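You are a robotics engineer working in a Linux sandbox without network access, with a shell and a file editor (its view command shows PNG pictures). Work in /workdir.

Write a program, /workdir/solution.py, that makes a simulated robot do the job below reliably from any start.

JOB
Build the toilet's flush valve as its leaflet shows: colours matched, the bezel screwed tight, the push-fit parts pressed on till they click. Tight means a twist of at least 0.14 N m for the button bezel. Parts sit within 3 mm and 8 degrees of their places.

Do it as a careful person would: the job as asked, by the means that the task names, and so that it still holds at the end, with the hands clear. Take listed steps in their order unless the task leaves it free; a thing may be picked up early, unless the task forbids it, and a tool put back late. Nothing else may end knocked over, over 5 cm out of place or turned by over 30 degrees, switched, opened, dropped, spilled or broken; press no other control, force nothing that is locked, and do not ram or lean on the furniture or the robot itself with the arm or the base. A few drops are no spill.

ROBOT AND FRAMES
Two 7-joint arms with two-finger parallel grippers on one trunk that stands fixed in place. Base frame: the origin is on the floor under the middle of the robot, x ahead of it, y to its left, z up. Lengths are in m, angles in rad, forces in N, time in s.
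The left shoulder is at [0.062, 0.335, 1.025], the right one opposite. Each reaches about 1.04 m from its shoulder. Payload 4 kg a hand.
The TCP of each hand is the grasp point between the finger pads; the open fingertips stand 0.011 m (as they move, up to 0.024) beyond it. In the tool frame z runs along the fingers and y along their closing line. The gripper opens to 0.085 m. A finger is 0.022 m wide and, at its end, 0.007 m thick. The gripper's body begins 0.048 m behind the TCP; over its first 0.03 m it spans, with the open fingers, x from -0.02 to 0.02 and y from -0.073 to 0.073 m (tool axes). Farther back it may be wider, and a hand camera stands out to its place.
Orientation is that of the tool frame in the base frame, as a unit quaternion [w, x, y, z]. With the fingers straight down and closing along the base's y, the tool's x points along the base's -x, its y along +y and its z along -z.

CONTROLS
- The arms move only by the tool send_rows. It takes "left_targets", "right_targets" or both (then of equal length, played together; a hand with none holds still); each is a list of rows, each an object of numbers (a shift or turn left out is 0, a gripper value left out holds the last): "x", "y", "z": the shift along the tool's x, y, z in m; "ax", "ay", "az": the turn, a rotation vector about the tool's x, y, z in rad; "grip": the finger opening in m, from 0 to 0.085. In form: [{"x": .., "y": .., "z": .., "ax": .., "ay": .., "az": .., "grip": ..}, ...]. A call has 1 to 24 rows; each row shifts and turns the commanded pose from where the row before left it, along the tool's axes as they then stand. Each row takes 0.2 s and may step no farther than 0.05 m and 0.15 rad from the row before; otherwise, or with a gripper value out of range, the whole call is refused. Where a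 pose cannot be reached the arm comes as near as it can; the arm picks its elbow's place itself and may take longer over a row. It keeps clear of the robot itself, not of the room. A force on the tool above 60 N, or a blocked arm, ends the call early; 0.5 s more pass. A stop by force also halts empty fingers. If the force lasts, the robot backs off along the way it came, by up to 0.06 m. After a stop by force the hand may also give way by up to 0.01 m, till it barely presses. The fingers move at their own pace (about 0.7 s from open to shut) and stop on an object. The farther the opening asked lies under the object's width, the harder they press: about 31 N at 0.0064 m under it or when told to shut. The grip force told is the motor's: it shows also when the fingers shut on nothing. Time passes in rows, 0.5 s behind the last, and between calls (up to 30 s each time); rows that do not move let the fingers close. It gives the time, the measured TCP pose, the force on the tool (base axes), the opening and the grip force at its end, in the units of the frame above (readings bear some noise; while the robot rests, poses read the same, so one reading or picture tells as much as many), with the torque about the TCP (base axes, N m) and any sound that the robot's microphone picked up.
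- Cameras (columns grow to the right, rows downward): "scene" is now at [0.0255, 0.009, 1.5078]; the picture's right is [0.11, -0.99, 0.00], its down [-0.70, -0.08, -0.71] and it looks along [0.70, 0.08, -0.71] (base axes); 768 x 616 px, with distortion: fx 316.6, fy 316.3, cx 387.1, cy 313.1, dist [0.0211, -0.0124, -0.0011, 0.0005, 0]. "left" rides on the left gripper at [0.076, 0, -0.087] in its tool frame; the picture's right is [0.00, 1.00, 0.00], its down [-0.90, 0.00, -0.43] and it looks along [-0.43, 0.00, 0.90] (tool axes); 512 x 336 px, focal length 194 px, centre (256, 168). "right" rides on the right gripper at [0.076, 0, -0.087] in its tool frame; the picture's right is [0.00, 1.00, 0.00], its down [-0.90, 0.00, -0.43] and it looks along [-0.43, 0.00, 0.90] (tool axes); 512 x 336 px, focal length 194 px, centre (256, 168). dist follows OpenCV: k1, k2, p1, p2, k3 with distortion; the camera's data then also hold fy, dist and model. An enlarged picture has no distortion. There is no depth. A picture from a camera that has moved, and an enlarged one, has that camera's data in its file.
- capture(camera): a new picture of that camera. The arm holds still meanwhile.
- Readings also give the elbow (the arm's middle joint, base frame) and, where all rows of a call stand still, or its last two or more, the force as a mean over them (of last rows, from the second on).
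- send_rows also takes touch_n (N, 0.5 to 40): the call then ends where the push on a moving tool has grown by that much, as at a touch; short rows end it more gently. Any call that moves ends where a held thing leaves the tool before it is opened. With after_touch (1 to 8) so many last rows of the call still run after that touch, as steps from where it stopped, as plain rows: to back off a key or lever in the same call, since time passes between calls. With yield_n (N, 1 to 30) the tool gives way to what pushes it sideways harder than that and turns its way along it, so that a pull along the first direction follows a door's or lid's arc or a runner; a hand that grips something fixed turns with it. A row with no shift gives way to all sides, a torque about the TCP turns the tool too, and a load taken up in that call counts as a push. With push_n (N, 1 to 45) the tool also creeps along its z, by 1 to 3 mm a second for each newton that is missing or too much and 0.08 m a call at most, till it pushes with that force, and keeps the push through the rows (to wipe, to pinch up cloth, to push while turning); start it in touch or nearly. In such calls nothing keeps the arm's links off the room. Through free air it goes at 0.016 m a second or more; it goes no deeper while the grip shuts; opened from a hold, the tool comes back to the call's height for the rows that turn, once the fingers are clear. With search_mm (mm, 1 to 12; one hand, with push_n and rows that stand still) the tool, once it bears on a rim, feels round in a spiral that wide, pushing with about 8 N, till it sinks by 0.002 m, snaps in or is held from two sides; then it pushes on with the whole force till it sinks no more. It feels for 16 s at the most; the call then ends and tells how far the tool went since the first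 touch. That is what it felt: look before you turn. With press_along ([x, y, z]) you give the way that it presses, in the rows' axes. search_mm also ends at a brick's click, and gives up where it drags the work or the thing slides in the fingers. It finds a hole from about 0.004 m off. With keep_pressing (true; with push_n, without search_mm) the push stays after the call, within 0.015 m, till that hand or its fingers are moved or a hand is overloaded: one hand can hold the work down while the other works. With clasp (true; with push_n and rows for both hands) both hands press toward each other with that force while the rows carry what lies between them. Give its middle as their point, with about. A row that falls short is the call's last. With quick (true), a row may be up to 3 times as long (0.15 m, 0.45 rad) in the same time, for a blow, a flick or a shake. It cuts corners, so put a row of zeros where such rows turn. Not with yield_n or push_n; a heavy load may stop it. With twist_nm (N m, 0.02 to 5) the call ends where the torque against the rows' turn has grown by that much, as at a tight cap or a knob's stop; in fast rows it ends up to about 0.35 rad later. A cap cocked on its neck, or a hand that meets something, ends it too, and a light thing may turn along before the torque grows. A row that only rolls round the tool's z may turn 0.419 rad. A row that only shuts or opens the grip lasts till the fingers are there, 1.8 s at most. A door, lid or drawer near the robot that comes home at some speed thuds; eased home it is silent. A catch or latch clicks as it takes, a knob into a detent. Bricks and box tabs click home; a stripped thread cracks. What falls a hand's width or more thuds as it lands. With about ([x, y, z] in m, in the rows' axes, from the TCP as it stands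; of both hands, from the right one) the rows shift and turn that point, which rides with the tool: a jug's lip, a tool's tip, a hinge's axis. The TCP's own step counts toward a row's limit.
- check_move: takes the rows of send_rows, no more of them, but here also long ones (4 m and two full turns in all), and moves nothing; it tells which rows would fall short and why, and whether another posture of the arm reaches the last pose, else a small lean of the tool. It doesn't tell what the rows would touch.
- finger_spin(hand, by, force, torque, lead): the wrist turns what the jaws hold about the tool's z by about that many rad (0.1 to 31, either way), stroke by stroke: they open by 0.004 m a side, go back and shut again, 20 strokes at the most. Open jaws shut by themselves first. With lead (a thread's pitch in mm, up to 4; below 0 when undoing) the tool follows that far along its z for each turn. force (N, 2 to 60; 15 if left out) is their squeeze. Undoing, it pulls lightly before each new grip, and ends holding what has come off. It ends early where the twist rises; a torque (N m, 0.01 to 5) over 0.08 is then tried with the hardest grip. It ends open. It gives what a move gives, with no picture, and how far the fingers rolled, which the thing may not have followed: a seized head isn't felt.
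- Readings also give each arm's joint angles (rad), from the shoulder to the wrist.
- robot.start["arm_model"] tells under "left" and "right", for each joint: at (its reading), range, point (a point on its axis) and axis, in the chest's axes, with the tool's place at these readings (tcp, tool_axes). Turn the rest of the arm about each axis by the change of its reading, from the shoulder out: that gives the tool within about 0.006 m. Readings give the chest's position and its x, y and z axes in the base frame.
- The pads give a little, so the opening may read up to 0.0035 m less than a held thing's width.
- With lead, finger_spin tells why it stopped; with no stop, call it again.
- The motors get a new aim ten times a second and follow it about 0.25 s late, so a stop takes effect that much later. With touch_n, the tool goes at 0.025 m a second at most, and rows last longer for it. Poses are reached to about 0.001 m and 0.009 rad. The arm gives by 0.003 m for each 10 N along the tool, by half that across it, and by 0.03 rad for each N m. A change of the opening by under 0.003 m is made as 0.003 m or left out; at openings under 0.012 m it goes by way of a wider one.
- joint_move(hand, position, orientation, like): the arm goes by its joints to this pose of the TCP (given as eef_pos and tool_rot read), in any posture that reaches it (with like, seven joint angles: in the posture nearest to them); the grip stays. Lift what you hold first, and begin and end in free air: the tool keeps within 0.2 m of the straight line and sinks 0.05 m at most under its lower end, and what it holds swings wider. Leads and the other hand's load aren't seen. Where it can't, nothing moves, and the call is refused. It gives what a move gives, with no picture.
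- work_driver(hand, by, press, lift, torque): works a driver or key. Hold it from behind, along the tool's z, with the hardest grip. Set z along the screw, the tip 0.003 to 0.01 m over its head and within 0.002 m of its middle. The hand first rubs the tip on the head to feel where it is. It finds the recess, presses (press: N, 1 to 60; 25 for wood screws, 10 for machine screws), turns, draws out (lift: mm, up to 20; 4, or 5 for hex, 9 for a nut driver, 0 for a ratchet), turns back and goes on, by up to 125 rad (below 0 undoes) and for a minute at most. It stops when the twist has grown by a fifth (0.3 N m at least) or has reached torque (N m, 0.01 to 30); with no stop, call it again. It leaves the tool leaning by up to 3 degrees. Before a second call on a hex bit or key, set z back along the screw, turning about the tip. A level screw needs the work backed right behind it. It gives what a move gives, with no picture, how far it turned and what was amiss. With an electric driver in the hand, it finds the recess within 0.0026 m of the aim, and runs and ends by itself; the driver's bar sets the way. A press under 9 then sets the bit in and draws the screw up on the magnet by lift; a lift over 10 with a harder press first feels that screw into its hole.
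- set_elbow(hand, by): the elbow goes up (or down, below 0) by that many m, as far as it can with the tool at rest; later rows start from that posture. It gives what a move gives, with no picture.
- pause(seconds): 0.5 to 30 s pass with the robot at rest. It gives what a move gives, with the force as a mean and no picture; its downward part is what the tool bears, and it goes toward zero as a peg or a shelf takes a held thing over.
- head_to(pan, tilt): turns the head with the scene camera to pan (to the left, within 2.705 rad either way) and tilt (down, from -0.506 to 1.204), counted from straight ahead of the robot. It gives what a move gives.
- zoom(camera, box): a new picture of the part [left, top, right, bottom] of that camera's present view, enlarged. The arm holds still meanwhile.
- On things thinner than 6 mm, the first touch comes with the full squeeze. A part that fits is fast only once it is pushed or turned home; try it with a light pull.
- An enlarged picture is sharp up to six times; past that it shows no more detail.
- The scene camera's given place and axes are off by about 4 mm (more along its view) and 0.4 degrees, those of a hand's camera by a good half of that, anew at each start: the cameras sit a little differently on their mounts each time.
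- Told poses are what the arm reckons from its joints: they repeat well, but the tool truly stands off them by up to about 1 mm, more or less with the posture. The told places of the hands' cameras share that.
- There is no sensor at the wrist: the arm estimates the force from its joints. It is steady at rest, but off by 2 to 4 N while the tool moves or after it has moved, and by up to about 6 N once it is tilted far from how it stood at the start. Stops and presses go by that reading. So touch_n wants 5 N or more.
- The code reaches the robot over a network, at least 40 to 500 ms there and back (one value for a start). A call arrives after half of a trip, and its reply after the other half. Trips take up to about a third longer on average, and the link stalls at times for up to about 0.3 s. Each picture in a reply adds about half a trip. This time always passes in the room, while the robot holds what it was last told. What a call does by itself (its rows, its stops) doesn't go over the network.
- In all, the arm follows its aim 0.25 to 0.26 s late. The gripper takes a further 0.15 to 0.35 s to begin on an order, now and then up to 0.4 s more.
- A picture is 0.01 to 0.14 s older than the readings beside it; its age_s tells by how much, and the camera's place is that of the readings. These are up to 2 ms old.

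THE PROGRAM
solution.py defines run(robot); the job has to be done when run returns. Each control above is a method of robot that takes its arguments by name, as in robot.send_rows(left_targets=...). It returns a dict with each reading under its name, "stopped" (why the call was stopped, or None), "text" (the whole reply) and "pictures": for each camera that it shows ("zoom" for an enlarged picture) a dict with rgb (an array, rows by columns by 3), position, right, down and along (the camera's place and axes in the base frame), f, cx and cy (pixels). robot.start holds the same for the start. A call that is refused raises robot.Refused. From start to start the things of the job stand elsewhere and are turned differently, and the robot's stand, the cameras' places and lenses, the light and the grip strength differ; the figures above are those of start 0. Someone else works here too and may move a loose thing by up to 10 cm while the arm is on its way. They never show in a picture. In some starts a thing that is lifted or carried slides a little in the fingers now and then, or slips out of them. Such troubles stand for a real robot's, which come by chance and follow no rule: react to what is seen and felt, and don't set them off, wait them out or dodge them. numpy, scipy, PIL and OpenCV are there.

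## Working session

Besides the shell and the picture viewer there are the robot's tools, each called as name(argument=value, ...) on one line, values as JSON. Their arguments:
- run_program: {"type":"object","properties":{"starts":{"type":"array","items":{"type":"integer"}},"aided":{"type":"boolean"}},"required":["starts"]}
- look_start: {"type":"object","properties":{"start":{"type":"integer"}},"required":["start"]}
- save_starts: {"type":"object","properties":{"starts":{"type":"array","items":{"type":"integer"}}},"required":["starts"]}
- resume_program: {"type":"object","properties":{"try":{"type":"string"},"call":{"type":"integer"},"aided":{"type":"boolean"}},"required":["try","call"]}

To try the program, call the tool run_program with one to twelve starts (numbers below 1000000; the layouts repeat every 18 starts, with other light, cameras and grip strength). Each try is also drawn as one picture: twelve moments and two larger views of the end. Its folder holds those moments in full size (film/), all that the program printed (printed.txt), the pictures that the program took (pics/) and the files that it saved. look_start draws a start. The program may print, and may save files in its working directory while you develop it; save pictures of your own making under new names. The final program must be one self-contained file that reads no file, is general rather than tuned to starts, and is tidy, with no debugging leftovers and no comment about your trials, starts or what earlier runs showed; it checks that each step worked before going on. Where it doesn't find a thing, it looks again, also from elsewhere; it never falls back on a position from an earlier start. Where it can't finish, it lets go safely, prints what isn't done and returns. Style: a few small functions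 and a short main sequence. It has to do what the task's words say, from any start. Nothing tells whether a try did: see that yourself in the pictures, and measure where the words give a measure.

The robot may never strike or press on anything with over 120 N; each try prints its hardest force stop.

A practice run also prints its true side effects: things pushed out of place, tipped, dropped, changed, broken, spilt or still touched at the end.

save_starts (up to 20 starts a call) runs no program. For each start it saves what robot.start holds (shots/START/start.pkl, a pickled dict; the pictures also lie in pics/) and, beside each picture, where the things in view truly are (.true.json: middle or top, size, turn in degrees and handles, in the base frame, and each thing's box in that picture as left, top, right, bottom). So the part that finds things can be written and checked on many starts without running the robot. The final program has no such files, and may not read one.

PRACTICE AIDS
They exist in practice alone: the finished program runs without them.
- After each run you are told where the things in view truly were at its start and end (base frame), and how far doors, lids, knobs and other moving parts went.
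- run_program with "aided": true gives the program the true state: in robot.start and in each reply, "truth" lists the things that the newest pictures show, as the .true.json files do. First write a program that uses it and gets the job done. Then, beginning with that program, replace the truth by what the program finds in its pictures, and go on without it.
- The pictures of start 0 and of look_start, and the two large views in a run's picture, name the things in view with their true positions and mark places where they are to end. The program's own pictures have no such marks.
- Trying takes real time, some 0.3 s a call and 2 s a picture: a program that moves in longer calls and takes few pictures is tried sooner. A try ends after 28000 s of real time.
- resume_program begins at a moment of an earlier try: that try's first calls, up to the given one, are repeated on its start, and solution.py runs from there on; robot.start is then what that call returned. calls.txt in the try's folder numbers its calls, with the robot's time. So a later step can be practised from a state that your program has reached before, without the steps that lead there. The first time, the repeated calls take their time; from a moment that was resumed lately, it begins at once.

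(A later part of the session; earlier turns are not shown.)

run_program(starts=[11016,12025,13034,14043,15052])

```text
start 11016: the program ran to its end; ended at 1421 s after 934 calls; force stops 0; side effects: none; picture: runs/063_start11016/film.png
truly, at the start (base frame, m): flush valve outlet middle [0.667, 0.155, 0.876], turned 28.0 degrees; seal washer middle [0.602, 0.364, 0.843], turned -92.0 degrees; lift piston middle [0.676, 0.433, 0.873], turned 111.0 degrees; blue float middle [0.71, -0.163, 0.854], turned -78.0 degrees; blue push rod middle [0.614, -0.22, 0.852], turned 145.0 degrees; green float middle [0.684, -0.108, 0.847], turned 4.0 degrees; green push rod middle [0.65, -0.324, 0.842], turned 146.0 degrees; valve cage middle [0.707, 0.515, 0.861], turned 140.0 degrees; valve head middle [0.607, 0.534, 0.849], turned -92.0 degrees; button bezel middle [0.605, 0.449, 0.841], turned -92.0 degrees; overflow tube middle [0.694, 0.336, 0.879], turned -119.0 degrees; overflow funnel middle [0.596, -0.081, 0.85], turned 24.0 degrees; float stop middle [0.641, -0.156, 0.838], turned 20.0 degrees; float stop middle [0.687, -0.04, 0.834], turned -19.0 degrees; large flush button middle [0.672, -0.268, 0.842], turned -95.0 degrees; small flush button middle [0.735, -0.288, 0.842], turned -158.0 degrees
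truly, at the end (base frame, m): flush valve outlet middle [0.667, 0.155, 0.876], turned 28.0 degrees; seal washer middle [0.667, 0.155, 0.86], turned -116.0 degrees; lift piston middle [0.667, 0.154, 0.904], turned 63.0 degrees; blue float middle [0.593, 0.146, 0.88], turned -19.0 degrees; blue push rod middle [0.657, 0.149, 0.976], turned 152.0 degrees; green float middle [0.618, 0.096, 0.873], turned 22.0 degrees; green push rod middle [0.679, 0.16, 0.976], turned -36.0 degrees; valve cage middle [0.667, 0.155, 0.908], turned 97.0 degrees; valve head middle [0.667, 0.155, 0.967], turned 26.0 degrees; button bezel middle [0.667, 0.155, 0.979], turned -45.0 degrees; overflow tube middle [0.738, 0.192, 0.906], turned -60.0 degrees; overflow funnel middle [0.738, 0.192, 0.959], turned 31.0 degrees; float stop middle [0.592, 0.146, 0.923], turned -15.0 degrees; float stop middle [0.619, 0.097, 0.923], turned -28.0 degrees; large flush button middle [0.657, 0.149, 0.994], turned 12.0 degrees; small flush button middle [0.679, 0.16, 0.994], turned -89.0 degrees
The valve is built.

start 12025: the program ran to its end; ended at 1337 s after 854 calls; force stops 0; side effects: none; picture: runs/063_start12025/film.png
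truly, at the start (base frame, m): flush valve outlet middle [0.603, -0.017, 0.876], turned 100.0 degrees; seal washer middle [0.571, 0.212, 0.843], turned -93.0 degrees; lift piston middle [0.652, 0.269, 0.873], turned 178.0 degrees; blue float middle [0.669, -0.31, 0.854], turned -90.0 degrees; blue push rod middle [0.674, -0.453, 0.852], turned -166.0 degrees; green float middle [0.681, -0.185, 0.843], turned 37.0 degrees; green push rod middle [0.523, -0.268, 0.852], turned -109.0 degrees; valve cage middle [0.691, 0.386, 0.882], turned 146.0 degrees; valve head middle [0.567, 0.395, 0.849], turned 62.0 degrees; button bezel middle [0.576, 0.297, 0.841], turned -93.0 degrees; overflow tube middle [0.673, 0.206, 0.879], turned -93.0 degrees; overflow funnel middle [0.674, -0.248, 0.85], turned -90.0 degrees; float stop middle [0.561, -0.201, 0.834], turned 82.0 degrees; float stop middle [0.592, -0.288, 0.838], turned -67.0 degrees; large flush button middle [0.531, -0.386, 0.842], turned 30.0 degrees; small flush button middle [0.631, -0.353, 0.842], turned -50.0 degrees
truly, at the end (base frame, m): flush valve outlet middle [0.603, -0.017, 0.876], turned 99.0 degrees; seal washer middle [0.603, -0.018, 0.86], turned -167.0 degrees; lift piston middle [0.603, -0.018, 0.904], turned -170.0 degrees; blue float middle [0.586, -0.09, 0.88], turned -61.0 degrees; blue push rod middle [0.604, -0.028, 0.976], turned -114.0 degrees; green float middle [0.641, -0.082, 0.873], turned 39.0 degrees; green push rod middle [0.602, -0.004, 0.976], turned -90.0 degrees; valve cage middle [0.603, -0.017, 0.908], turned 141.0 degrees; valve head middle [0.603, -0.017, 0.967], turned 96.0 degrees; button bezel middle [0.603, -0.017, 0.979], turned -54.0 degrees; overflow tube middle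 [0.59, 0.062, 0.906], turned -174.0 degrees; overflow funnel middle [0.59, 0.062, 0.959], turned -61.0 degrees; float stop middle [0.642, -0.082, 0.923], turned 81.0 degrees; float stop middle [0.586, -0.091, 0.923], turned -28.0 degrees; large flush button middle [0.604, -0.028, 0.994], turned -70.0 degrees; small flush button middle [0.602, -0.004, 0.994], turned -7.0 degrees
The valve is built.

start 13034: the program ran to its end; ended at 1451 s after 899 calls; force stops 0; side effects: none; picture: runs/063_start13034/film.png
truly, at the start (base frame, m): flush valve outlet middle [0.572, 0.041, 0.876], turned -18.0 degrees; seal washer middle [0.518, 0.258, 0.843], turned -90.0 degrees; lift piston middle [0.643, 0.337, 0.873], turned -11.0 degrees; blue float middle [0.625, -0.268, 0.854], turned -89.0 degrees; blue push rod middle [0.491, -0.28, 0.852], turned 175.0 degrees; green float middle [0.539, -0.253, 0.847], turned -50.0 degrees; green push rod middle [0.485, -0.221, 0.852], turned -153.0 degrees; valve cage middle [0.621, 0.428, 0.882], turned -90.0 degrees; valve head middle [0.519, 0.428, 0.849], turned -90.0 degrees; button bezel middle [0.518, 0.343, 0.841], turned -90.0 degrees; overflow tube middle [0.592, 0.233, 0.879], turned -118.0 degrees; overflow funnel middle [0.63, -0.205, 0.85], turned -89.0 degrees; float stop middle [0.599, -0.133, 0.834], turned 14.0 degrees; float stop middle [0.511, -0.182, 0.838], turned -2.0 degrees; large flush button middle [0.582, -0.328, 0.842], turned 135.0 degrees; small flush button middle [0.587, -0.416, 0.842], turned -54.0 degrees
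truly, at the end (base frame, m): flush valve outlet middle [0.571, 0.041, 0.876], turned -18.0 degrees; seal washer middle [0.572, 0.042, 0.86], turned -89.0 degrees; lift piston middle [0.572, 0.041, 0.904], turned -8.0 degrees; blue float middle [0.514, 0.09, 0.88], turned -129.0 degrees; blue push rod middle [0.561, 0.045, 0.976], turned 146.0 degrees; green float middle [0.496, 0.036, 0.873], turned -46.0 degrees; green push rod middle [0.584, 0.036, 0.976], turned -138.0 degrees; valve cage middle [0.571, 0.041, 0.908], turned -120.0 degrees; valve head middle [0.571, 0.041, 0.967], turned -21.0 degrees; button bezel middle [0.571, 0.041, 0.979], turned -114.0 degrees; overflow tube middle [0.647, 0.016, 0.906], turned 164.0 degrees; overflow funnel middle [0.647, 0.016, 0.959], turned -58.0 degrees; float stop middle [0.496, 0.037, 0.923], turned 15.0 degrees; float stop middle [0.514, 0.09, 0.923], turned 0.0 degrees; large flush button middle [0.561, 0.045, 0.994], turned 96.0 degrees; small flush button middle [0.584, 0.036, 0.994], turned 28.0 degrees
The valve is built.

start 14043: the program ran to its end; ended at 1707 s after 857 calls; force stops 0; side effects: none; picture: runs/063_start14043/film.png
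truly, at the start (base frame, m): flush valve outlet middle [0.65, -0.058, 0.876], turned -87.0 degrees; seal washer middle [0.553, 0.17, 0.843], turned -90.0 degrees; lift piston middle [0.637, 0.218, 0.873], turned 93.0 degrees; blue float middle [0.64, -0.374, 0.854], turned -19.0 degrees; blue push rod middle [0.632, -0.42, 0.852], turned 150.0 degrees; green float middle [0.609, -0.3, 0.847], turned -90.0 degrees; green push rod middle [0.526, -0.326, 0.852], turned 154.0 degrees; valve cage middle [0.654, 0.341, 0.882], turned -90.0 degrees; valve head middle [0.552, 0.34, 0.849], turned -90.0 degrees; button bezel middle [0.552, 0.255, 0.841], turned -90.0 degrees; overflow tube middle [0.631, 0.152, 0.879], turned -178.0 degrees; overflow funnel middle [0.59, -0.231, 0.846], turned 173.0 degrees; float stop middle [0.658, -0.243, 0.834], turned -137.0 degrees; float stop middle [0.545, -0.388, 0.838], turned 22.0 degrees; large flush button middle [0.614, -0.494, 0.842], turned 31.0 degrees; small flush button middle [0.701, -0.464, 0.842], turned 86.0 degrees
truly, at the end (base frame, m): flush valve outlet middle [0.65, -0.058, 0.876], turned -88.0 degrees; seal washer middle [0.651, -0.058, 0.86], turned -87.0 degrees; lift piston middle [0.65, -0.058, 0.904], turned 125.0 degrees; blue float middle [0.676, 0.014, 0.88], turned 0.0 degrees; blue push rod middle [0.651, -0.046, 0.976], turned -119.0 degrees; green float middle [0.62, 0.011, 0.873], turned -160.0 degrees; green push rod middle [0.649, -0.071, 0.976], turned 167.0 degrees; valve cage middle [0.65, -0.058, 0.908], turned 177.0 degrees; valve head middle [0.65, -0.058, 0.967], turned -92.0 degrees; button bezel middle [0.65, -0.058, 0.979], turned 173.0 degrees; overflow tube middle [0.654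, -0.138, 0.906], turned 175.0 degrees; overflow funnel middle [0.654, -0.138, 0.959], turned -35.0 degrees; float stop middle [0.619, 0.011, 0.923], turned 116.0 degrees; float stop middle [0.675, 0.013, 0.923], turned 23.0 degrees; large flush button middle [0.651, -0.046, 0.994], turned -176.0 degrees; small flush button middle [0.649, -0.071, 0.994], turned 139.0 degrees
The valve is built.

start 15052: the program ran to its end; ended at 1646 s after 885 calls; force stops 0; side effects: none; picture: runs/063_start15052/film.png
truly, at the start (base frame, m): flush valve outlet middle [0.619, 0.052, 0.876], turned 85.0 degrees; seal washer middle [0.568, 0.269, 0.843], turned -87.0 degrees; lift piston middle [0.69, 0.328, 0.873], turned -56.0 degrees; blue float middle [0.595, -0.251, 0.854], turned -116.0 degrees; blue push rod middle [0.687, -0.343, 0.852], turned -50.0 degrees; green float middle [0.58, -0.131, 0.843], turned -137.0 degrees; green push rod middle [0.519, -0.318, 0.852], turned 12.0 degrees; valve cage middle [0.643, 0.449, 0.861], turned -54.0 degrees; valve head middle [0.559, 0.438, 0.849], turned -87.0 degrees; button bezel middle [0.548, 0.35, 0.841], turned -93.0 degrees; overflow tube middle [0.645, 0.26, 0.879], turned -81.0 degrees; overflow funnel middle [0.65, -0.136, 0.846], turned -105.0 degrees; float stop middle [0.596, -0.191, 0.838], turned 14.0 degrees; float stop middle [0.658, -0.227, 0.838], turned -147.0 degrees; large flush button middle [0.638, -0.394, 0.842], turned -114.0 degrees; small flush button middle [0.559, -0.314, 0.842], turned -67.0 degrees
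truly, at the end (base frame, m): flush valve outlet middle [0.619, 0.051, 0.876], turned 85.0 degrees; seal washer middle [0.618, 0.052, 0.86], turned -104.0 degrees; lift piston middle [0.618, 0.051, 0.904], turned -74.0 degrees; blue float middle [0.585, -0.016, 0.88], turned -125.0 degrees; blue push rod middle [0.616, 0.041, 0.976], turned -2.0 degrees; green float middle [0.641, -0.021, 0.873], turned -23.0 degrees; green push rod middle [0.62, 0.065, 0.976], turned 44.0 degrees; valve cage middle [0.619, 0.051, 0.908], turned 72.0 degrees; valve head middle [0.618, 0.052, 0.967], turned 82.0 degrees; button bezel middle [0.618, 0.052, 0.979], turned -136.0 degrees; overflow tube middle [0.626, 0.131, 0.906], turned -95.0 degrees; overflow funnel middle [0.626, 0.131, 0.959], turned -109.0 degrees; float stop middle [0.585, -0.016, 0.923], turned 8.0 degrees; float stop middle [0.64, -0.021, 0.923], turned -142.0 degrees; large flush button middle [0.616, 0.041, 0.994], turned -89.0 degrees; small flush button middle [0.62, 0.064, 0.994], turned -43.0 degrees
The valve is built.
```

View /workdir/runs/063_start14043/film.png

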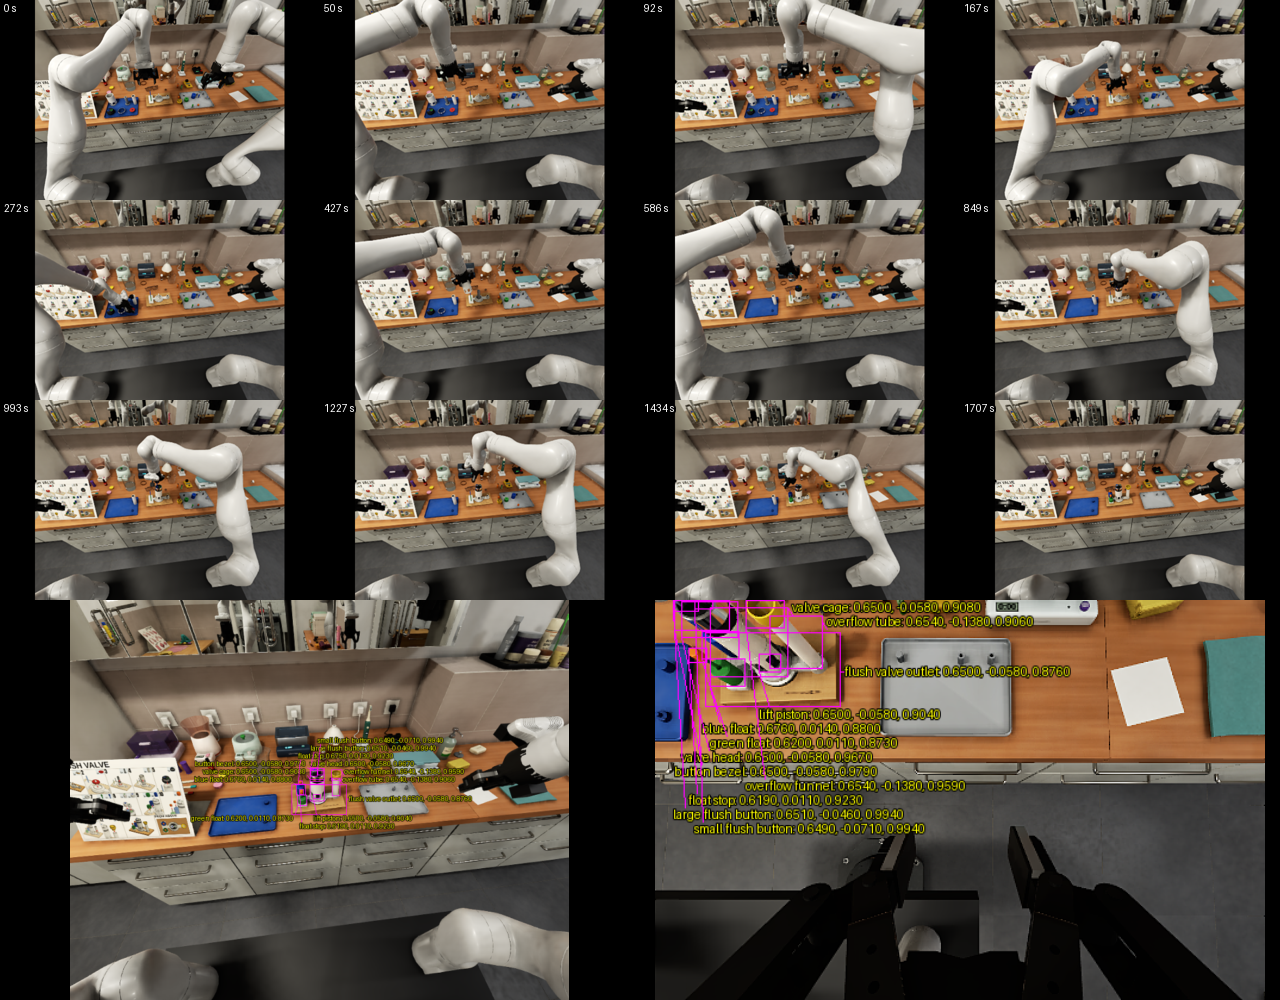

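run_program(starts=[16061,17070,18079,19088,20097])

```text
start 16061: the program ran to its end; ended at 1538 s after 860 calls; force stops 0; side effects: none; picture: runs/064_start16061/film.png
truly, at the start (base frame, m): flush valve outlet middle [0.588, -0.031, 0.876], turned 113.0 degrees; seal washer middle [0.508, 0.186, 0.843], turned -94.0 degrees; lift piston middle [0.615, 0.264, 0.873], turned -94.0 degrees; blue float middle [0.563, -0.231, 0.85], turned -143.0 degrees; blue push rod middle [0.679, -0.471, 0.833], turned -32.0 degrees; green float middle [0.57, -0.335, 0.847], turned 6.0 degrees; green push rod middle [0.472, -0.508, 0.852], turned -147.0 degrees; valve cage middle [0.62, 0.349, 0.882], turned -94.0 degrees; valve head middle [0.532, 0.349, 0.849], turned 99.0 degrees; button bezel middle [0.513, 0.271, 0.841], turned -94.0 degrees; overflow tube middle [0.623, 0.155, 0.879], turned 0.0 degrees; overflow funnel middle [0.624, -0.34, 0.85], turned 176.0 degrees; float stop middle [0.519, -0.301, 0.838], turned -124.0 degrees; float stop middle [0.588, -0.388, 0.838], turned -34.0 degrees; large flush button middle [0.647, -0.389, 0.842], turned 8.0 degrees; small flush button middle [0.577, -0.472, 0.842], turned 149.0 degrees
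truly, at the end (base frame, m): flush valve outlet middle [0.589, -0.031, 0.876], turned 113.0 degrees; seal washer middle [0.588, -0.032, 0.86], turned -91.0 degrees; lift piston middle [0.589, -0.031, 0.904], turned -72.0 degrees; blue float middle [0.59, -0.107, 0.88], turned -135.0 degrees; green float middle [0.642, -0.086, 0.873], turned 129.0 degrees; valve cage middle [0.589, -0.031, 0.908], turned -123.0 degrees; valve head middle [0.589, -0.031, 0.967], turned 110.0 degrees; button bezel middle [0.589, -0.031, 0.979], turned 153.0 degrees; overflow tube middle [0.558, 0.042, 0.906], turned -27.0 degrees; overflow funnel middle [0.558, 0.042, 0.959], turned -141.0 degrees; float stop middle [0.59, -0.107, 0.923], turned -75.0 degrees; float stop middle [0.642, -0.085, 0.923], turned 62.0 degrees; large flush button middle [0.593, -0.042, 0.994], turned -60.0 degrees; small flush button middle [0.585, -0.019, 0.994], turned -67.0 degrees; flush valve leaflet middle [0.556, 0.63, 0.961], turned -90.0 degrees; valve fittings tray middle [0.564, -0.39, 0.84], turned -90.0 degrees
The valve is built.

start 17070: the program ran to its end; ended at 1929 s after 1103 calls; force stops 0; side effects: none; picture: runs/064_start17070/film.png
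truly, at the start (base frame, m): flush valve outlet middle [0.658, 0.196, 0.876], turned 16.0 degrees; seal washer middle [0.636, 0.383, 0.843], turned -90.0 degrees; lift piston middle [0.718, 0.471, 0.873], turned -20.0 degrees; blue float middle [0.698, -0.189, 0.854], turned 163.0 degrees; blue push rod middle [0.594, -0.132, 0.852], turned 132.0 degrees; green float middle [0.695, -0.033, 0.843], turned -99.0 degrees; green push rod middle [0.696, -0.314, 0.852], turned 92.0 degrees; valve cage middle [0.738, 0.553, 0.882], turned -90.0 degrees; valve head middle [0.636, 0.553, 0.849], turned -90.0 degrees; button bezel middle [0.636, 0.468, 0.841], turned -90.0 degrees; overflow tube middle [0.721, 0.356, 0.846], turned 92.0 degrees; overflow funnel middle [0.724, -0.098, 0.85], turned -90.0 degrees; float stop middle [0.67, -0.084, 0.838], turned 95.0 degrees; float stop middle [0.596, -0.035, 0.834], turned 88.0 degrees; large flush button middle [0.667, -0.277, 0.842], turned -127.0 degrees; small flush button middle [0.578, -0.2, 0.842], turned -78.0 degrees
truly, at the end (base frame, m): flush valve outlet middle [0.658, 0.196, 0.876], turned 15.0 degrees; lift piston middle [0.657, 0.195, 0.904], turned -26.0 degrees; blue float middle [0.583, 0.205, 0.88], turned -109.0 degrees; blue push rod middle [0.648, 0.193, 0.976], turned 122.0 degrees; green float middle [0.597, 0.151, 0.873], turned -115.0 degrees; green push rod middle [0.671, 0.199, 0.976], turned 148.0 degrees; valve cage middle [0.658, 0.196, 0.908], turned -99.0 degrees; valve head middle [0.657, 0.196, 0.967], turned 14.0 degrees; button bezel middle [0.657, 0.196, 0.979], turned -93.0 degrees; overflow tube middle [0.735, 0.217, 0.906], turned 110.0 degrees; overflow funnel middle [0.735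, 0.217, 0.959], turned -32.0 degrees; float stop middle [0.583, 0.204, 0.923], turned 111.0 degrees; float stop middle [0.597, 0.15, 0.923], turned 65.0 degrees; large flush button middle [0.648, 0.193, 0.994], turned 8.0 degrees; small flush button middle [0.671, 0.199, 0.994], turned -64.0 degrees
bezel: it is not where it was seen
funnel: the left arm did not get there: stopped in row 2 (left hand): the held thing left the tool; the commanded pose is now the measured one
The valve is built.

start 18079: the program ran to its end; ended at 1458 s after 842 calls; force stops 0; side effects: none; picture: runs/064_start18079/film.png
truly, at the start (base frame, m): flush valve outlet middle [0.587, 0.135, 0.876], turned 179.0 degrees; seal washer middle [0.509, 0.3, 0.843], turned -90.0 degrees; lift piston middle [0.625, 0.354, 0.873], turned -156.0 degrees; blue float middle [0.6, -0.213, 0.854], turned -88.0 degrees; blue push rod middle [0.563, -0.339, 0.852], turned 170.0 degrees; green float middle [0.539, -0.155, 0.847], turned -88.0 degrees; green push rod middle [0.488, -0.274, 0.852], turned 7.0 degrees; valve cage middle [0.61, 0.47, 0.882], turned -90.0 degrees; valve head middle [0.49, 0.479, 0.849], turned 46.0 degrees; button bezel middle [0.511, 0.367, 0.841], turned -4.0 degrees; overflow tube middle [0.611, 0.3, 0.879], turned -90.0 degrees; overflow funnel middle [0.604, -0.151, 0.85], turned -88.0 degrees; float stop middle [0.514, -0.087, 0.834], turned -150.0 degrees; float stop middle [0.497, -0.214, 0.838], turned -23.0 degrees; large flush button middle [0.539, -0.255, 0.842], turned -65.0 degrees; small flush button middle [0.637, -0.333, 0.842], turned 68.0 degrees
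truly, at the end (base frame, m): flush valve outlet middle [0.587, 0.135, 0.876], turned 179.0 degrees; seal washer middle [0.588, 0.135, 0.86], turned -89.0 degrees; lift piston middle [0.588, 0.135, 0.904], turned -158.0 degrees; blue float middle [0.657, 0.107, 0.88], turned -65.0 degrees; blue push rod middle [0.598, 0.134, 0.976], turned 3.0 degrees; green float middle [0.658, 0.162, 0.873], turned -14.0 degrees; green push rod middle [0.574, 0.137, 0.976], turned 9.0 degrees; valve cage middle [0.587, 0.135, 0.908], turned -93.0 degrees; valve head middle [0.587, 0.135, 0.967], turned 175.0 degrees; button bezel middle [0.587, 0.135, 0.979], turned -46.0 degrees; overflow tube middle [0.507, 0.136, 0.906], turned -91.0 degrees; overflow funnel middle [0.507, 0.136, 0.959], turned -48.0 degrees; float stop middle [0.658, 0.162, 0.923], turned -54.0 degrees; float stop middle [0.657, 0.106, 0.923], turned 3.0 degrees; large flush button middle [0.598, 0.134, 0.994], turned -46.0 degrees; small flush button middle [0.574, 0.137, 0.994], turned 103.0 degrees
The valve is built.

start 19088: the program ran to its end; ended at 1858 s after 1068 calls; force stops 0; side effects: none; picture: runs/064_start19088/film.png
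truly, at the start (base frame, m): flush valve outlet middle [0.631, 0.126, 0.876], turned -87.0 degrees; seal washer middle [0.58, 0.323, 0.843], turned -85.0 degrees; lift piston middle [0.697, 0.389, 0.873], turned -138.0 degrees; blue float middle [0.653, -0.08, 0.85], turned 37.0 degrees; blue push rod middle [0.708, -0.317, 0.852], turned -58.0 degrees; green float middle [0.623, -0.163, 0.847], turned -92.0 degrees; green push rod middle [0.617, -0.343, 0.852], turned -83.0 degrees; valve cage middle [0.668, 0.501, 0.882], turned -85.0 degrees; valve head middle [0.566, 0.492, 0.849], turned -85.0 degrees; button bezel middle [0.595, 0.41, 0.841], turned 94.0 degrees; overflow tube middle [0.682, 0.331, 0.879], turned -85.0 degrees; overflow funnel middle [0.616, -0.221, 0.85], turned -14.0 degrees; float stop middle [0.671, -0.149, 0.838], turned -26.0 degrees; float stop middle [0.582, -0.149, 0.838], turned 51.0 degrees; large flush button middle [0.545, -0.276, 0.842], turned 21.0 degrees; small flush button middle [0.675, -0.313, 0.842], turned 75.0 degrees
truly, at the end (base frame, m): flush valve outlet middle [0.558, 0.11, 0.876], turned -86.0 degrees; seal washer middle [0.558, 0.11, 0.86], turned -4.0 degrees; lift piston middle [0.558, 0.11, 0.904], turned -136.0 degrees; blue float middle [0.581, 0.182, 0.88], turned 23.0 degrees; blue push rod middle [0.557, 0.121, 0.976], turned 7.0 degrees; green float middle [0.525, 0.178, 0.873], turned -82.0 degrees; green push rod middle [0.558, 0.097, 0.976], turned 13.0 degrees; valve cage middle [0.558, 0.11, 0.908], turned -83.0 degrees; valve head middle [0.558, 0.11, 0.967], turned -89.0 degrees; button bezel middle [0.558, 0.11, 0.979], turned 70.0 degrees; overflow tube middle [0.564, 0.03, 0.906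], turned -61.0 degrees; overflow funnel middle [0.564, 0.03, 0.959], turned 123.0 degrees; float stop middle [0.58, 0.182, 0.923], turned -46.0 degrees; float stop middle [0.524, 0.178, 0.923], turned 59.0 degrees; large flush button middle [0.557, 0.121, 0.994], turned 86.0 degrees; small flush button middle [0.558, 0.097, 0.994], turned -115.0 degrees
washer: the jig is not where it was seen
bezel: it is not where it was seen
The valve is built.

start 20097: the program ran to its end; ended at 1510 s after 957 calls; force stops 0; side effects: none; picture: runs/064_start20097/film.png
truly, at the start (base frame, m): flush valve outlet middle [0.603, 0.029, 0.876], turned 73.0 degrees; seal washer middle [0.572, 0.279, 0.843], turned -89.0 degrees; lift piston middle [0.674, 0.365, 0.873], turned -89.0 degrees; blue float middle [0.596, -0.268, 0.854], turned 12.0 degrees; blue push rod middle [0.689, -0.273, 0.852], turned -118.0 degrees; green float middle [0.609, -0.2, 0.847], turned -90.0 degrees; green push rod middle [0.544, -0.38, 0.852], turned 107.0 degrees; valve cage middle [0.685, 0.438, 0.86], turned 45.0 degrees; valve head middle [0.571, 0.449, 0.849], turned -89.0 degrees; button bezel middle [0.563, 0.367, 0.841], turned 87.0 degrees; overflow tube middle [0.674, 0.28, 0.879], turned -89.0 degrees; overflow funnel middle [0.672, -0.22, 0.85], turned -28.0 degrees; float stop middle [0.552, -0.215, 0.838], turned -90.0 degrees; float stop middle [0.589, -0.131, 0.834], turned 116.0 degrees; large flush button middle [0.675, -0.399, 0.842], turned -79.0 degrees; small flush button middle [0.611, -0.375, 0.842], turned -114.0 degrees
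truly, at the end (base frame, m): flush valve outlet middle [0.604, 0.029, 0.876], turned 73.0 degrees; seal washer middle [0.604, 0.028, 0.86], turned -65.0 degrees; lift piston middle [0.604, 0.028, 0.904], turned -157.0 degrees; blue float middle [0.556, -0.031, 0.88], turned 33.0 degrees; blue push rod middle [0.599, 0.019, 0.976], turned -102.0 degrees; green float middle [0.61, -0.046, 0.873], turned -130.0 degrees; green push rod middle [0.608, 0.042, 0.976], turned -106.0 degrees; valve cage middle [0.604, 0.029, 0.908], turned 70.0 degrees; valve head middle [0.603, 0.029, 0.967], turned 69.0 degrees; button bezel middle [0.603, 0.029, 0.979], turned 31.0 degrees; overflow tube middle [0.627, 0.105, 0.906], turned 143.0 degrees; overflow funnel middle [0.627, 0.105, 0.959], turned 81.0 degrees; float stop middle [0.557, -0.03, 0.923], turned -76.0 degrees; float stop middle [0.61, -0.046, 0.923], turned -101.0 degrees; large flush button middle [0.599, 0.019, 0.994], turned 64.0 degrees; small flush button middle [0.608, 0.042, 0.994], turned 10.0 degrees
funnel: it is not where it was seen
The valve is built.
```

```bash
cd /workdir; cat /tmp/last.py; for r in 064_start17070 064_start19088 064_start16061; do echo $r; ls runs/$r/pics/*.png | wc -l; done; ls runs/064_start19088/pics/*.png | sed -n '25,40p' | xargs -n1 basename | tr '\n' ' '; echo;  ls runs/064_start17070/pics/*.png | tail -48 | xargs -n1 basename | tr '\n' ' '
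```

```text
import sys,glob,re
from PIL import Image
n=int(sys.argv[1]); ims=[]
for r in sys.argv[2:]:
    fs=sorted(glob.glob(f'/workdir/runs/{r}/pics/*.png'),key=lambda f:int(re.findall(r'(\d+)_\w+\.png',f)[0]))
    ims.append([Image.open(f).convert('RGB').resize((400,262)) for f in [fs[i] for i in eval(sys.stdin.readline() or '[-2,-1]')]] if n==0 else [Image.open(f).convert('RGB').resize((400,262)) for f in fs[-n:]])
flat=[i for r in ims for i in r]; c=4; W=Image.new('RGB',(400*c,262*((len(flat)+c-1)//c)))
for k,i in enumerate(flat): W.paste(i,(400*(k%c),262*(k//c)))
W.save('/tmp/a.png')
064_start17070
242
064_start19088
236
064_start16061
181
094_zoom.png 098_zoom.png 1007_zoom.png 1009_zoom.png 1014_zoom.png 1018_zoom.png 101_zoom.png 1025_zoom.png 1027_zoom.png 1030_zoom.png 1043_zoom.png 1045_zoom.png 1050_zoom.png 1054_zoom.png 105_zoom.png 1062_zoom.png 
739_zoom.png 742_zoom.png 755_zoom.png 757_zoom.png 764_zoom.png 768_zoom.png 775_zoom.png 777_zoom.png 780_zoom.png 792_zoom.png 794_zoom.png 801_zoom.png 805_zoom.png 812_zoom.png 814_zoom.png 817_zoom.png 827_zoom.png 829_zoom.png 835_zoom.png 839_zoom.png 846_zoom.png 848_zoom.png 851_zoom.png 861_zoom.png 863_zoom.png 869_zoom.png 874_zoom.png 881_zoom.png 883_zoom.png 886_zoom.png 900_zoom.png 902_zoom.png 909_zoom.png 913_zoom.png 921_zoom.png 923_zoom.png 926_zoom.png 940_zoom.png 942_zoom.png 947_zoom.png 951_zoom.png 966_zoom.png 970_zoom.png 977_zoom.png 979_zoom.png 982_zoom.png 997_zoom.png 999_zoom.png 
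```

View /workdir/runs/064_start17070/film.png

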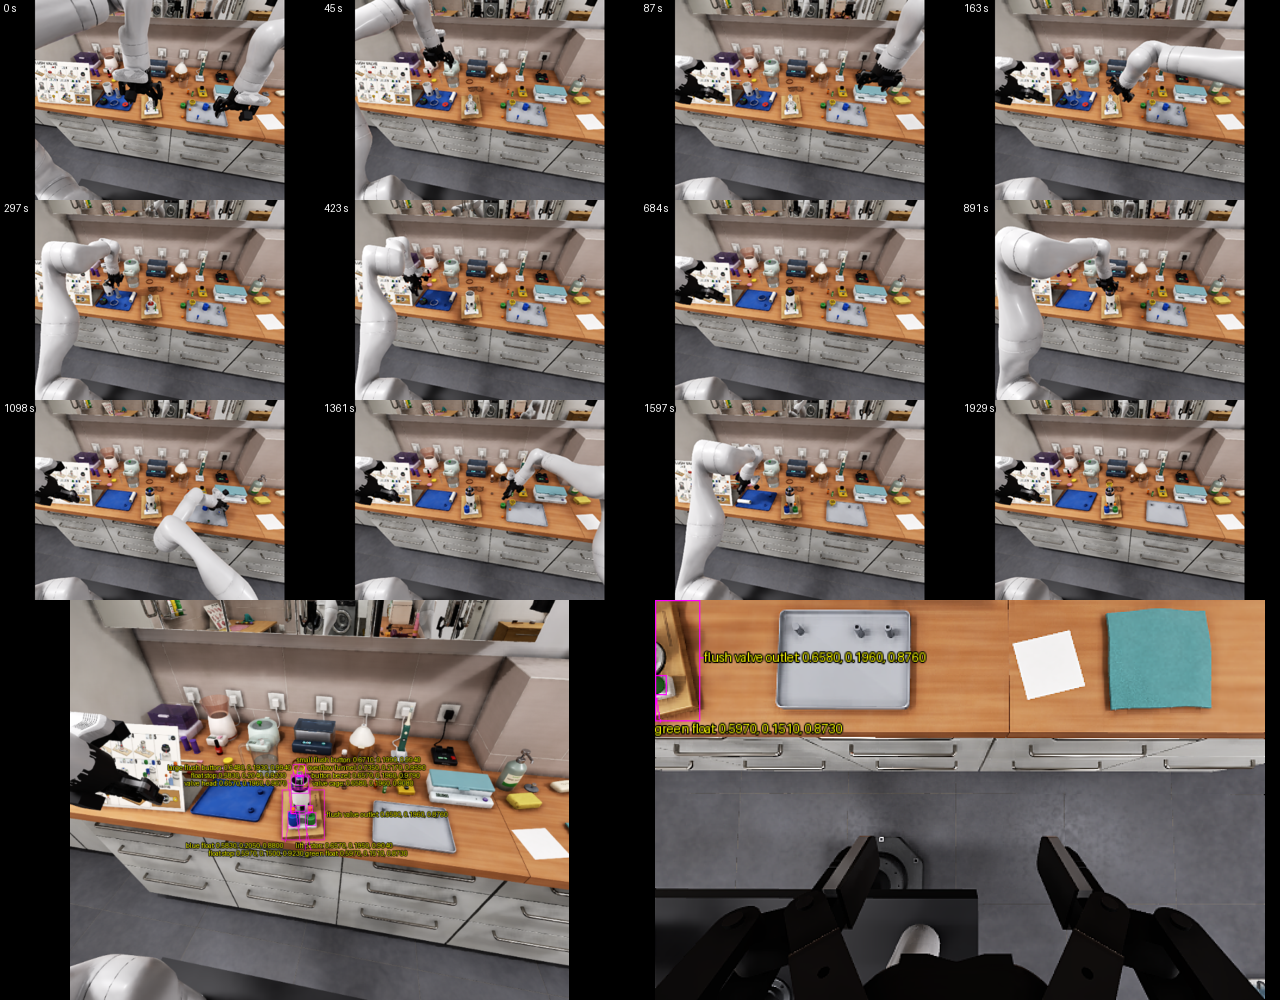

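```bash
cd /workdir; cat > /tmp/m.py <<'EOF'
import sys,glob,re
from PIL import Image,ImageDraw
items=[]
for a in sys.argv[2:]:
    r,idx=a.split(':')
    fs=sorted(glob.glob(f'/workdir/runs/{r}/pics/*_zoom.png'),key=lambda f:int(re.findall(r'(\d+)_\w+\.png',f)[0]))
    items+=[(f'{r[9:]} #{i}',fs[i]) for i in eval(idx)]
c=int(sys.argv[1]); w=1600//c; h=w*336//512
W=Image.new('RGB',(w*c,h*((len(items)+c-1)//c)))
for k,(n,f) in enumerate(items):
    im=Image.open(f).convert('RGB').resize((w,h)); d=ImageDraw.Draw(im); d.rectangle((0,0,80,13),fill=0); d.text((3,1),n,fill=(255,255,0)); W.paste(im,(w*(k%c),h*(k//c)))
W.save('/tmp/a.png')
EOF
python /tmp/m.py 6 "064_start17070:[33,34,-33,-32,-31,-30,-29,-28,-10,-9,-7,-6,-5,-3,-2,-1]" "064_start19088:[22,27,28,29,30,31,32,33]" "064_start16061:list(range(-70,-40,3))+[-2,-1]"
```

```text
(no output)
```

View /tmp/a.png

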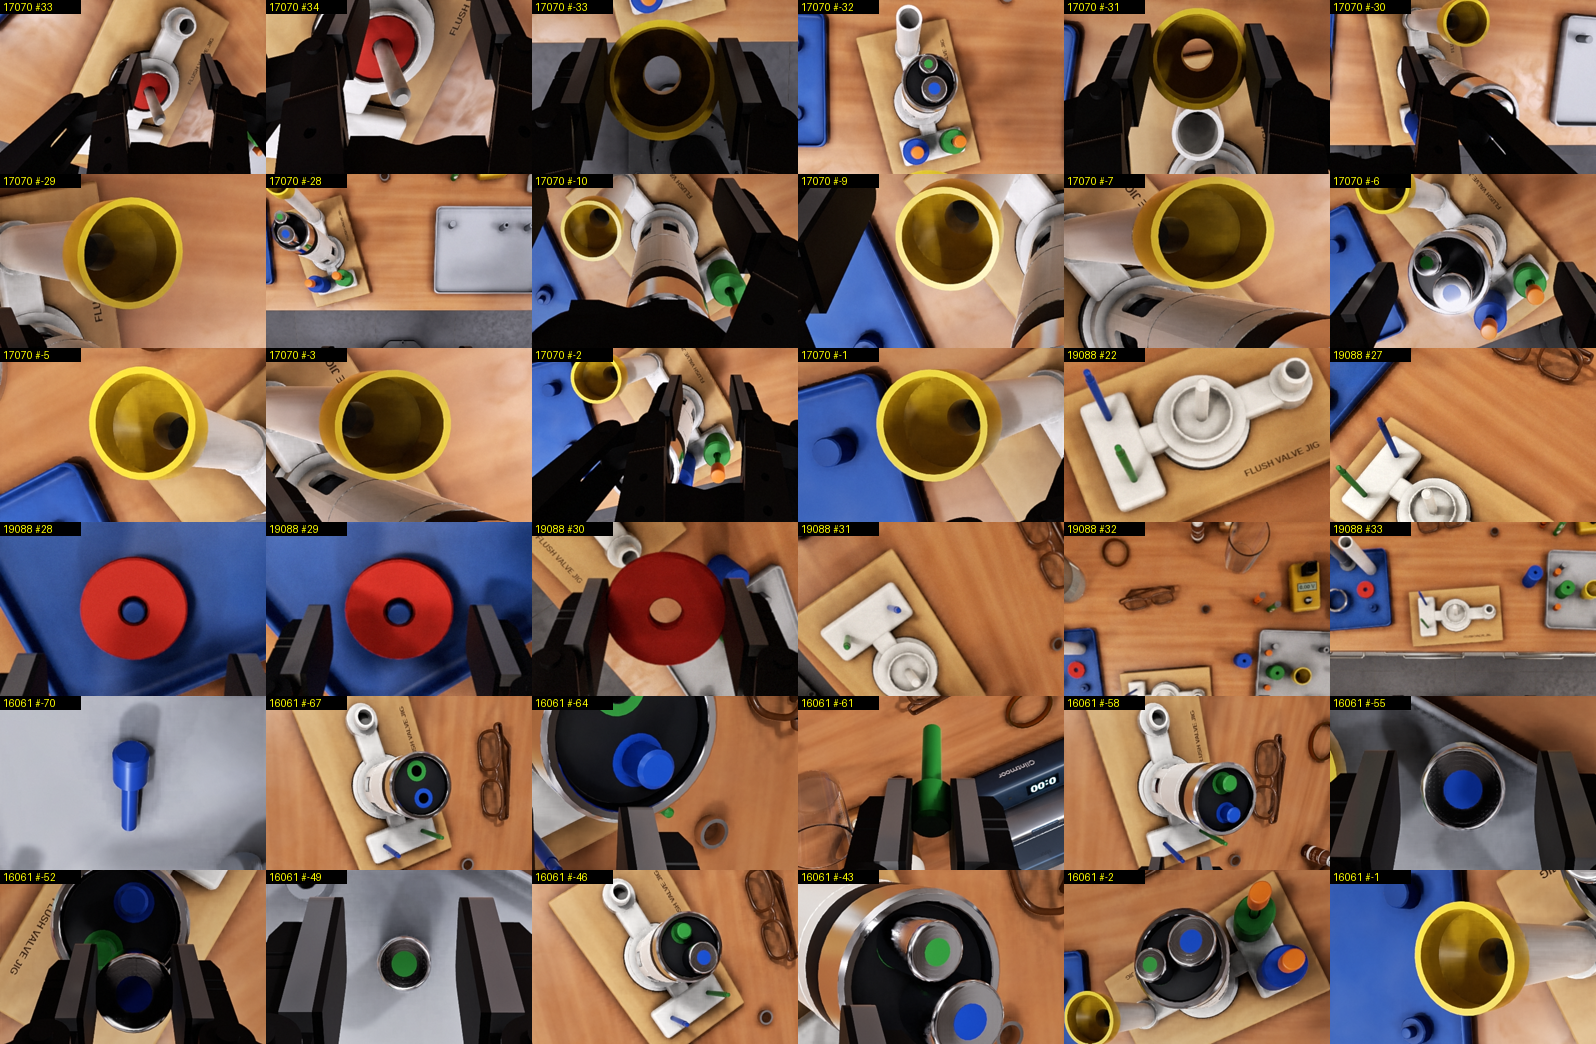

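```bash
cd /workdir; sed -n '940,1105p' runs/064_start17070/calls.txt | awk '{printf "%s:%s%s ", $1, substr($4,1,1)=="s"?"":substr($4,1,1), "("int($2)")"}' | fold -w 200; echo; ls runs/064_start17070; cat runs/064_start17070/printed.txt
```

```text
940:(1658) 941:(1665) 942:(1666) 943:p(1667) 944:z(1668) 945:(1670) 946:(1671) 947:p(1672) 948:z(1672) 949:(1674) 950:(1676) 951:(1677) 952:(1679) 953:(1684) 954:p(1685) 955:z(1685) 956:p(1688) 957:z(
1688) 958:(1693) 959:p(1694) 960:z(1694) 961:(1698) 962:(1699) 963:(1700) 964:(1701) 965:(1703) 966:(1704) 967:(1705) 968:(1706) 969:(1707) 970:(1708) 971:(1709) 972:(1710) 973:(1711) 974:(1712) 975:(
1713) 976:(1714) 977:(1716) 978:(1717) 979:(1719) 980:p(1721) 981:z(1721) 982:p(1723) 983:z(1723) 984:(1725) 985:(1727) 986:(1727) 987:(1730) 988:(1731) 989:(1732) 990:(1733) 991:(1734) 992:(1735) 993
:(1736) 994:(1737) 995:(1738) 996:(1739) 997:(1740) 998:(1741) 999:(1743) 1000:(1744) 1001:(1745) 1002:(1749) 1003:(1750) 1004:(1753) 1005:p(1755) 1006:z(1755) 1007:(1757) 1008:p(1758) 1009:z(1758) 10
10:(1760) 1011:p(1762) 1012:z(1762) 1013:(1764) 1014:p(1766) 1015:z(1766) 1016:(1768) 1017:p(1769) 1018:z(1769) 1019:(1772) 1020:p(1773) 1021:z(1773) 1022:(1775) 1023:p(1776) 1024:z(1776) 1025:(1778) 
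1026:p(1779) 1027:z(1779) 1028:(1782) 1029:p(1784) 1030:z(1784) 1031:(1786) 1032:j(1788) 1033:(1790) 1034:(1794) 1035:p(1795) 1036:z(1795) 1037:(1798) 1038:p(1799) 1039:z(1800) 1040:(1802) 1041:p(1803
) 1042:z(1803) 1043:(1805) 1044:p(1806) 1045:z(1806) 1046:(1809) 1047:p(1810) 1048:z(1810) 1049:(1813) 1050:p(1814) 1051:z(1814) 1052:(1816) 1053:p(1817) 1054:z(1817) 1055:(1820) 1056:p(1822) 1057:z(1
822) 1058:(1824) 1059:p(1825) 1060:z(1826) 1061:(1828) 1062:j(1830) 1063:(1862) 1064:p(1863) 1065:z(1863) 1066:p(1865) 1067:z(1865) 1068:(1868) 1069:p(1870) 1070:z(1870) 1071:p(1872) 1072:z(1872) 1073
:(1876) 1074:p(1877) 1075:z(1877) 1076:p(1879) 1077:z(1880) 1078:(1895) 1079:p(1896) 1080:z(1896) 1081:p(1898) 1082:z(1898) 1083:(1901) 1084:(1903) 1085:(1904) 1086:(1906) 1087:(1907) 1088:(1908) 1089
:(1909) 1090:(1910) 1091:(1911) 1092:(1912) 1093:(1913) 1094:(1915) 1095:(1916) 1096:(1918) 1097:p(1920) 1098:z(1920) 1099:p(1922) 1100:z(1922) 1101:(1924) 1102:(1925) 1103:(1929) 
calls.txt
film
film.png
pics
printed.txt
solution.py
bezel: it is not where it was seen
funnel: the left arm did not get there: stopped in row 2 (left hand): the held thing left the tool; the commanded pose is now the measured one
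The valve is built.
```

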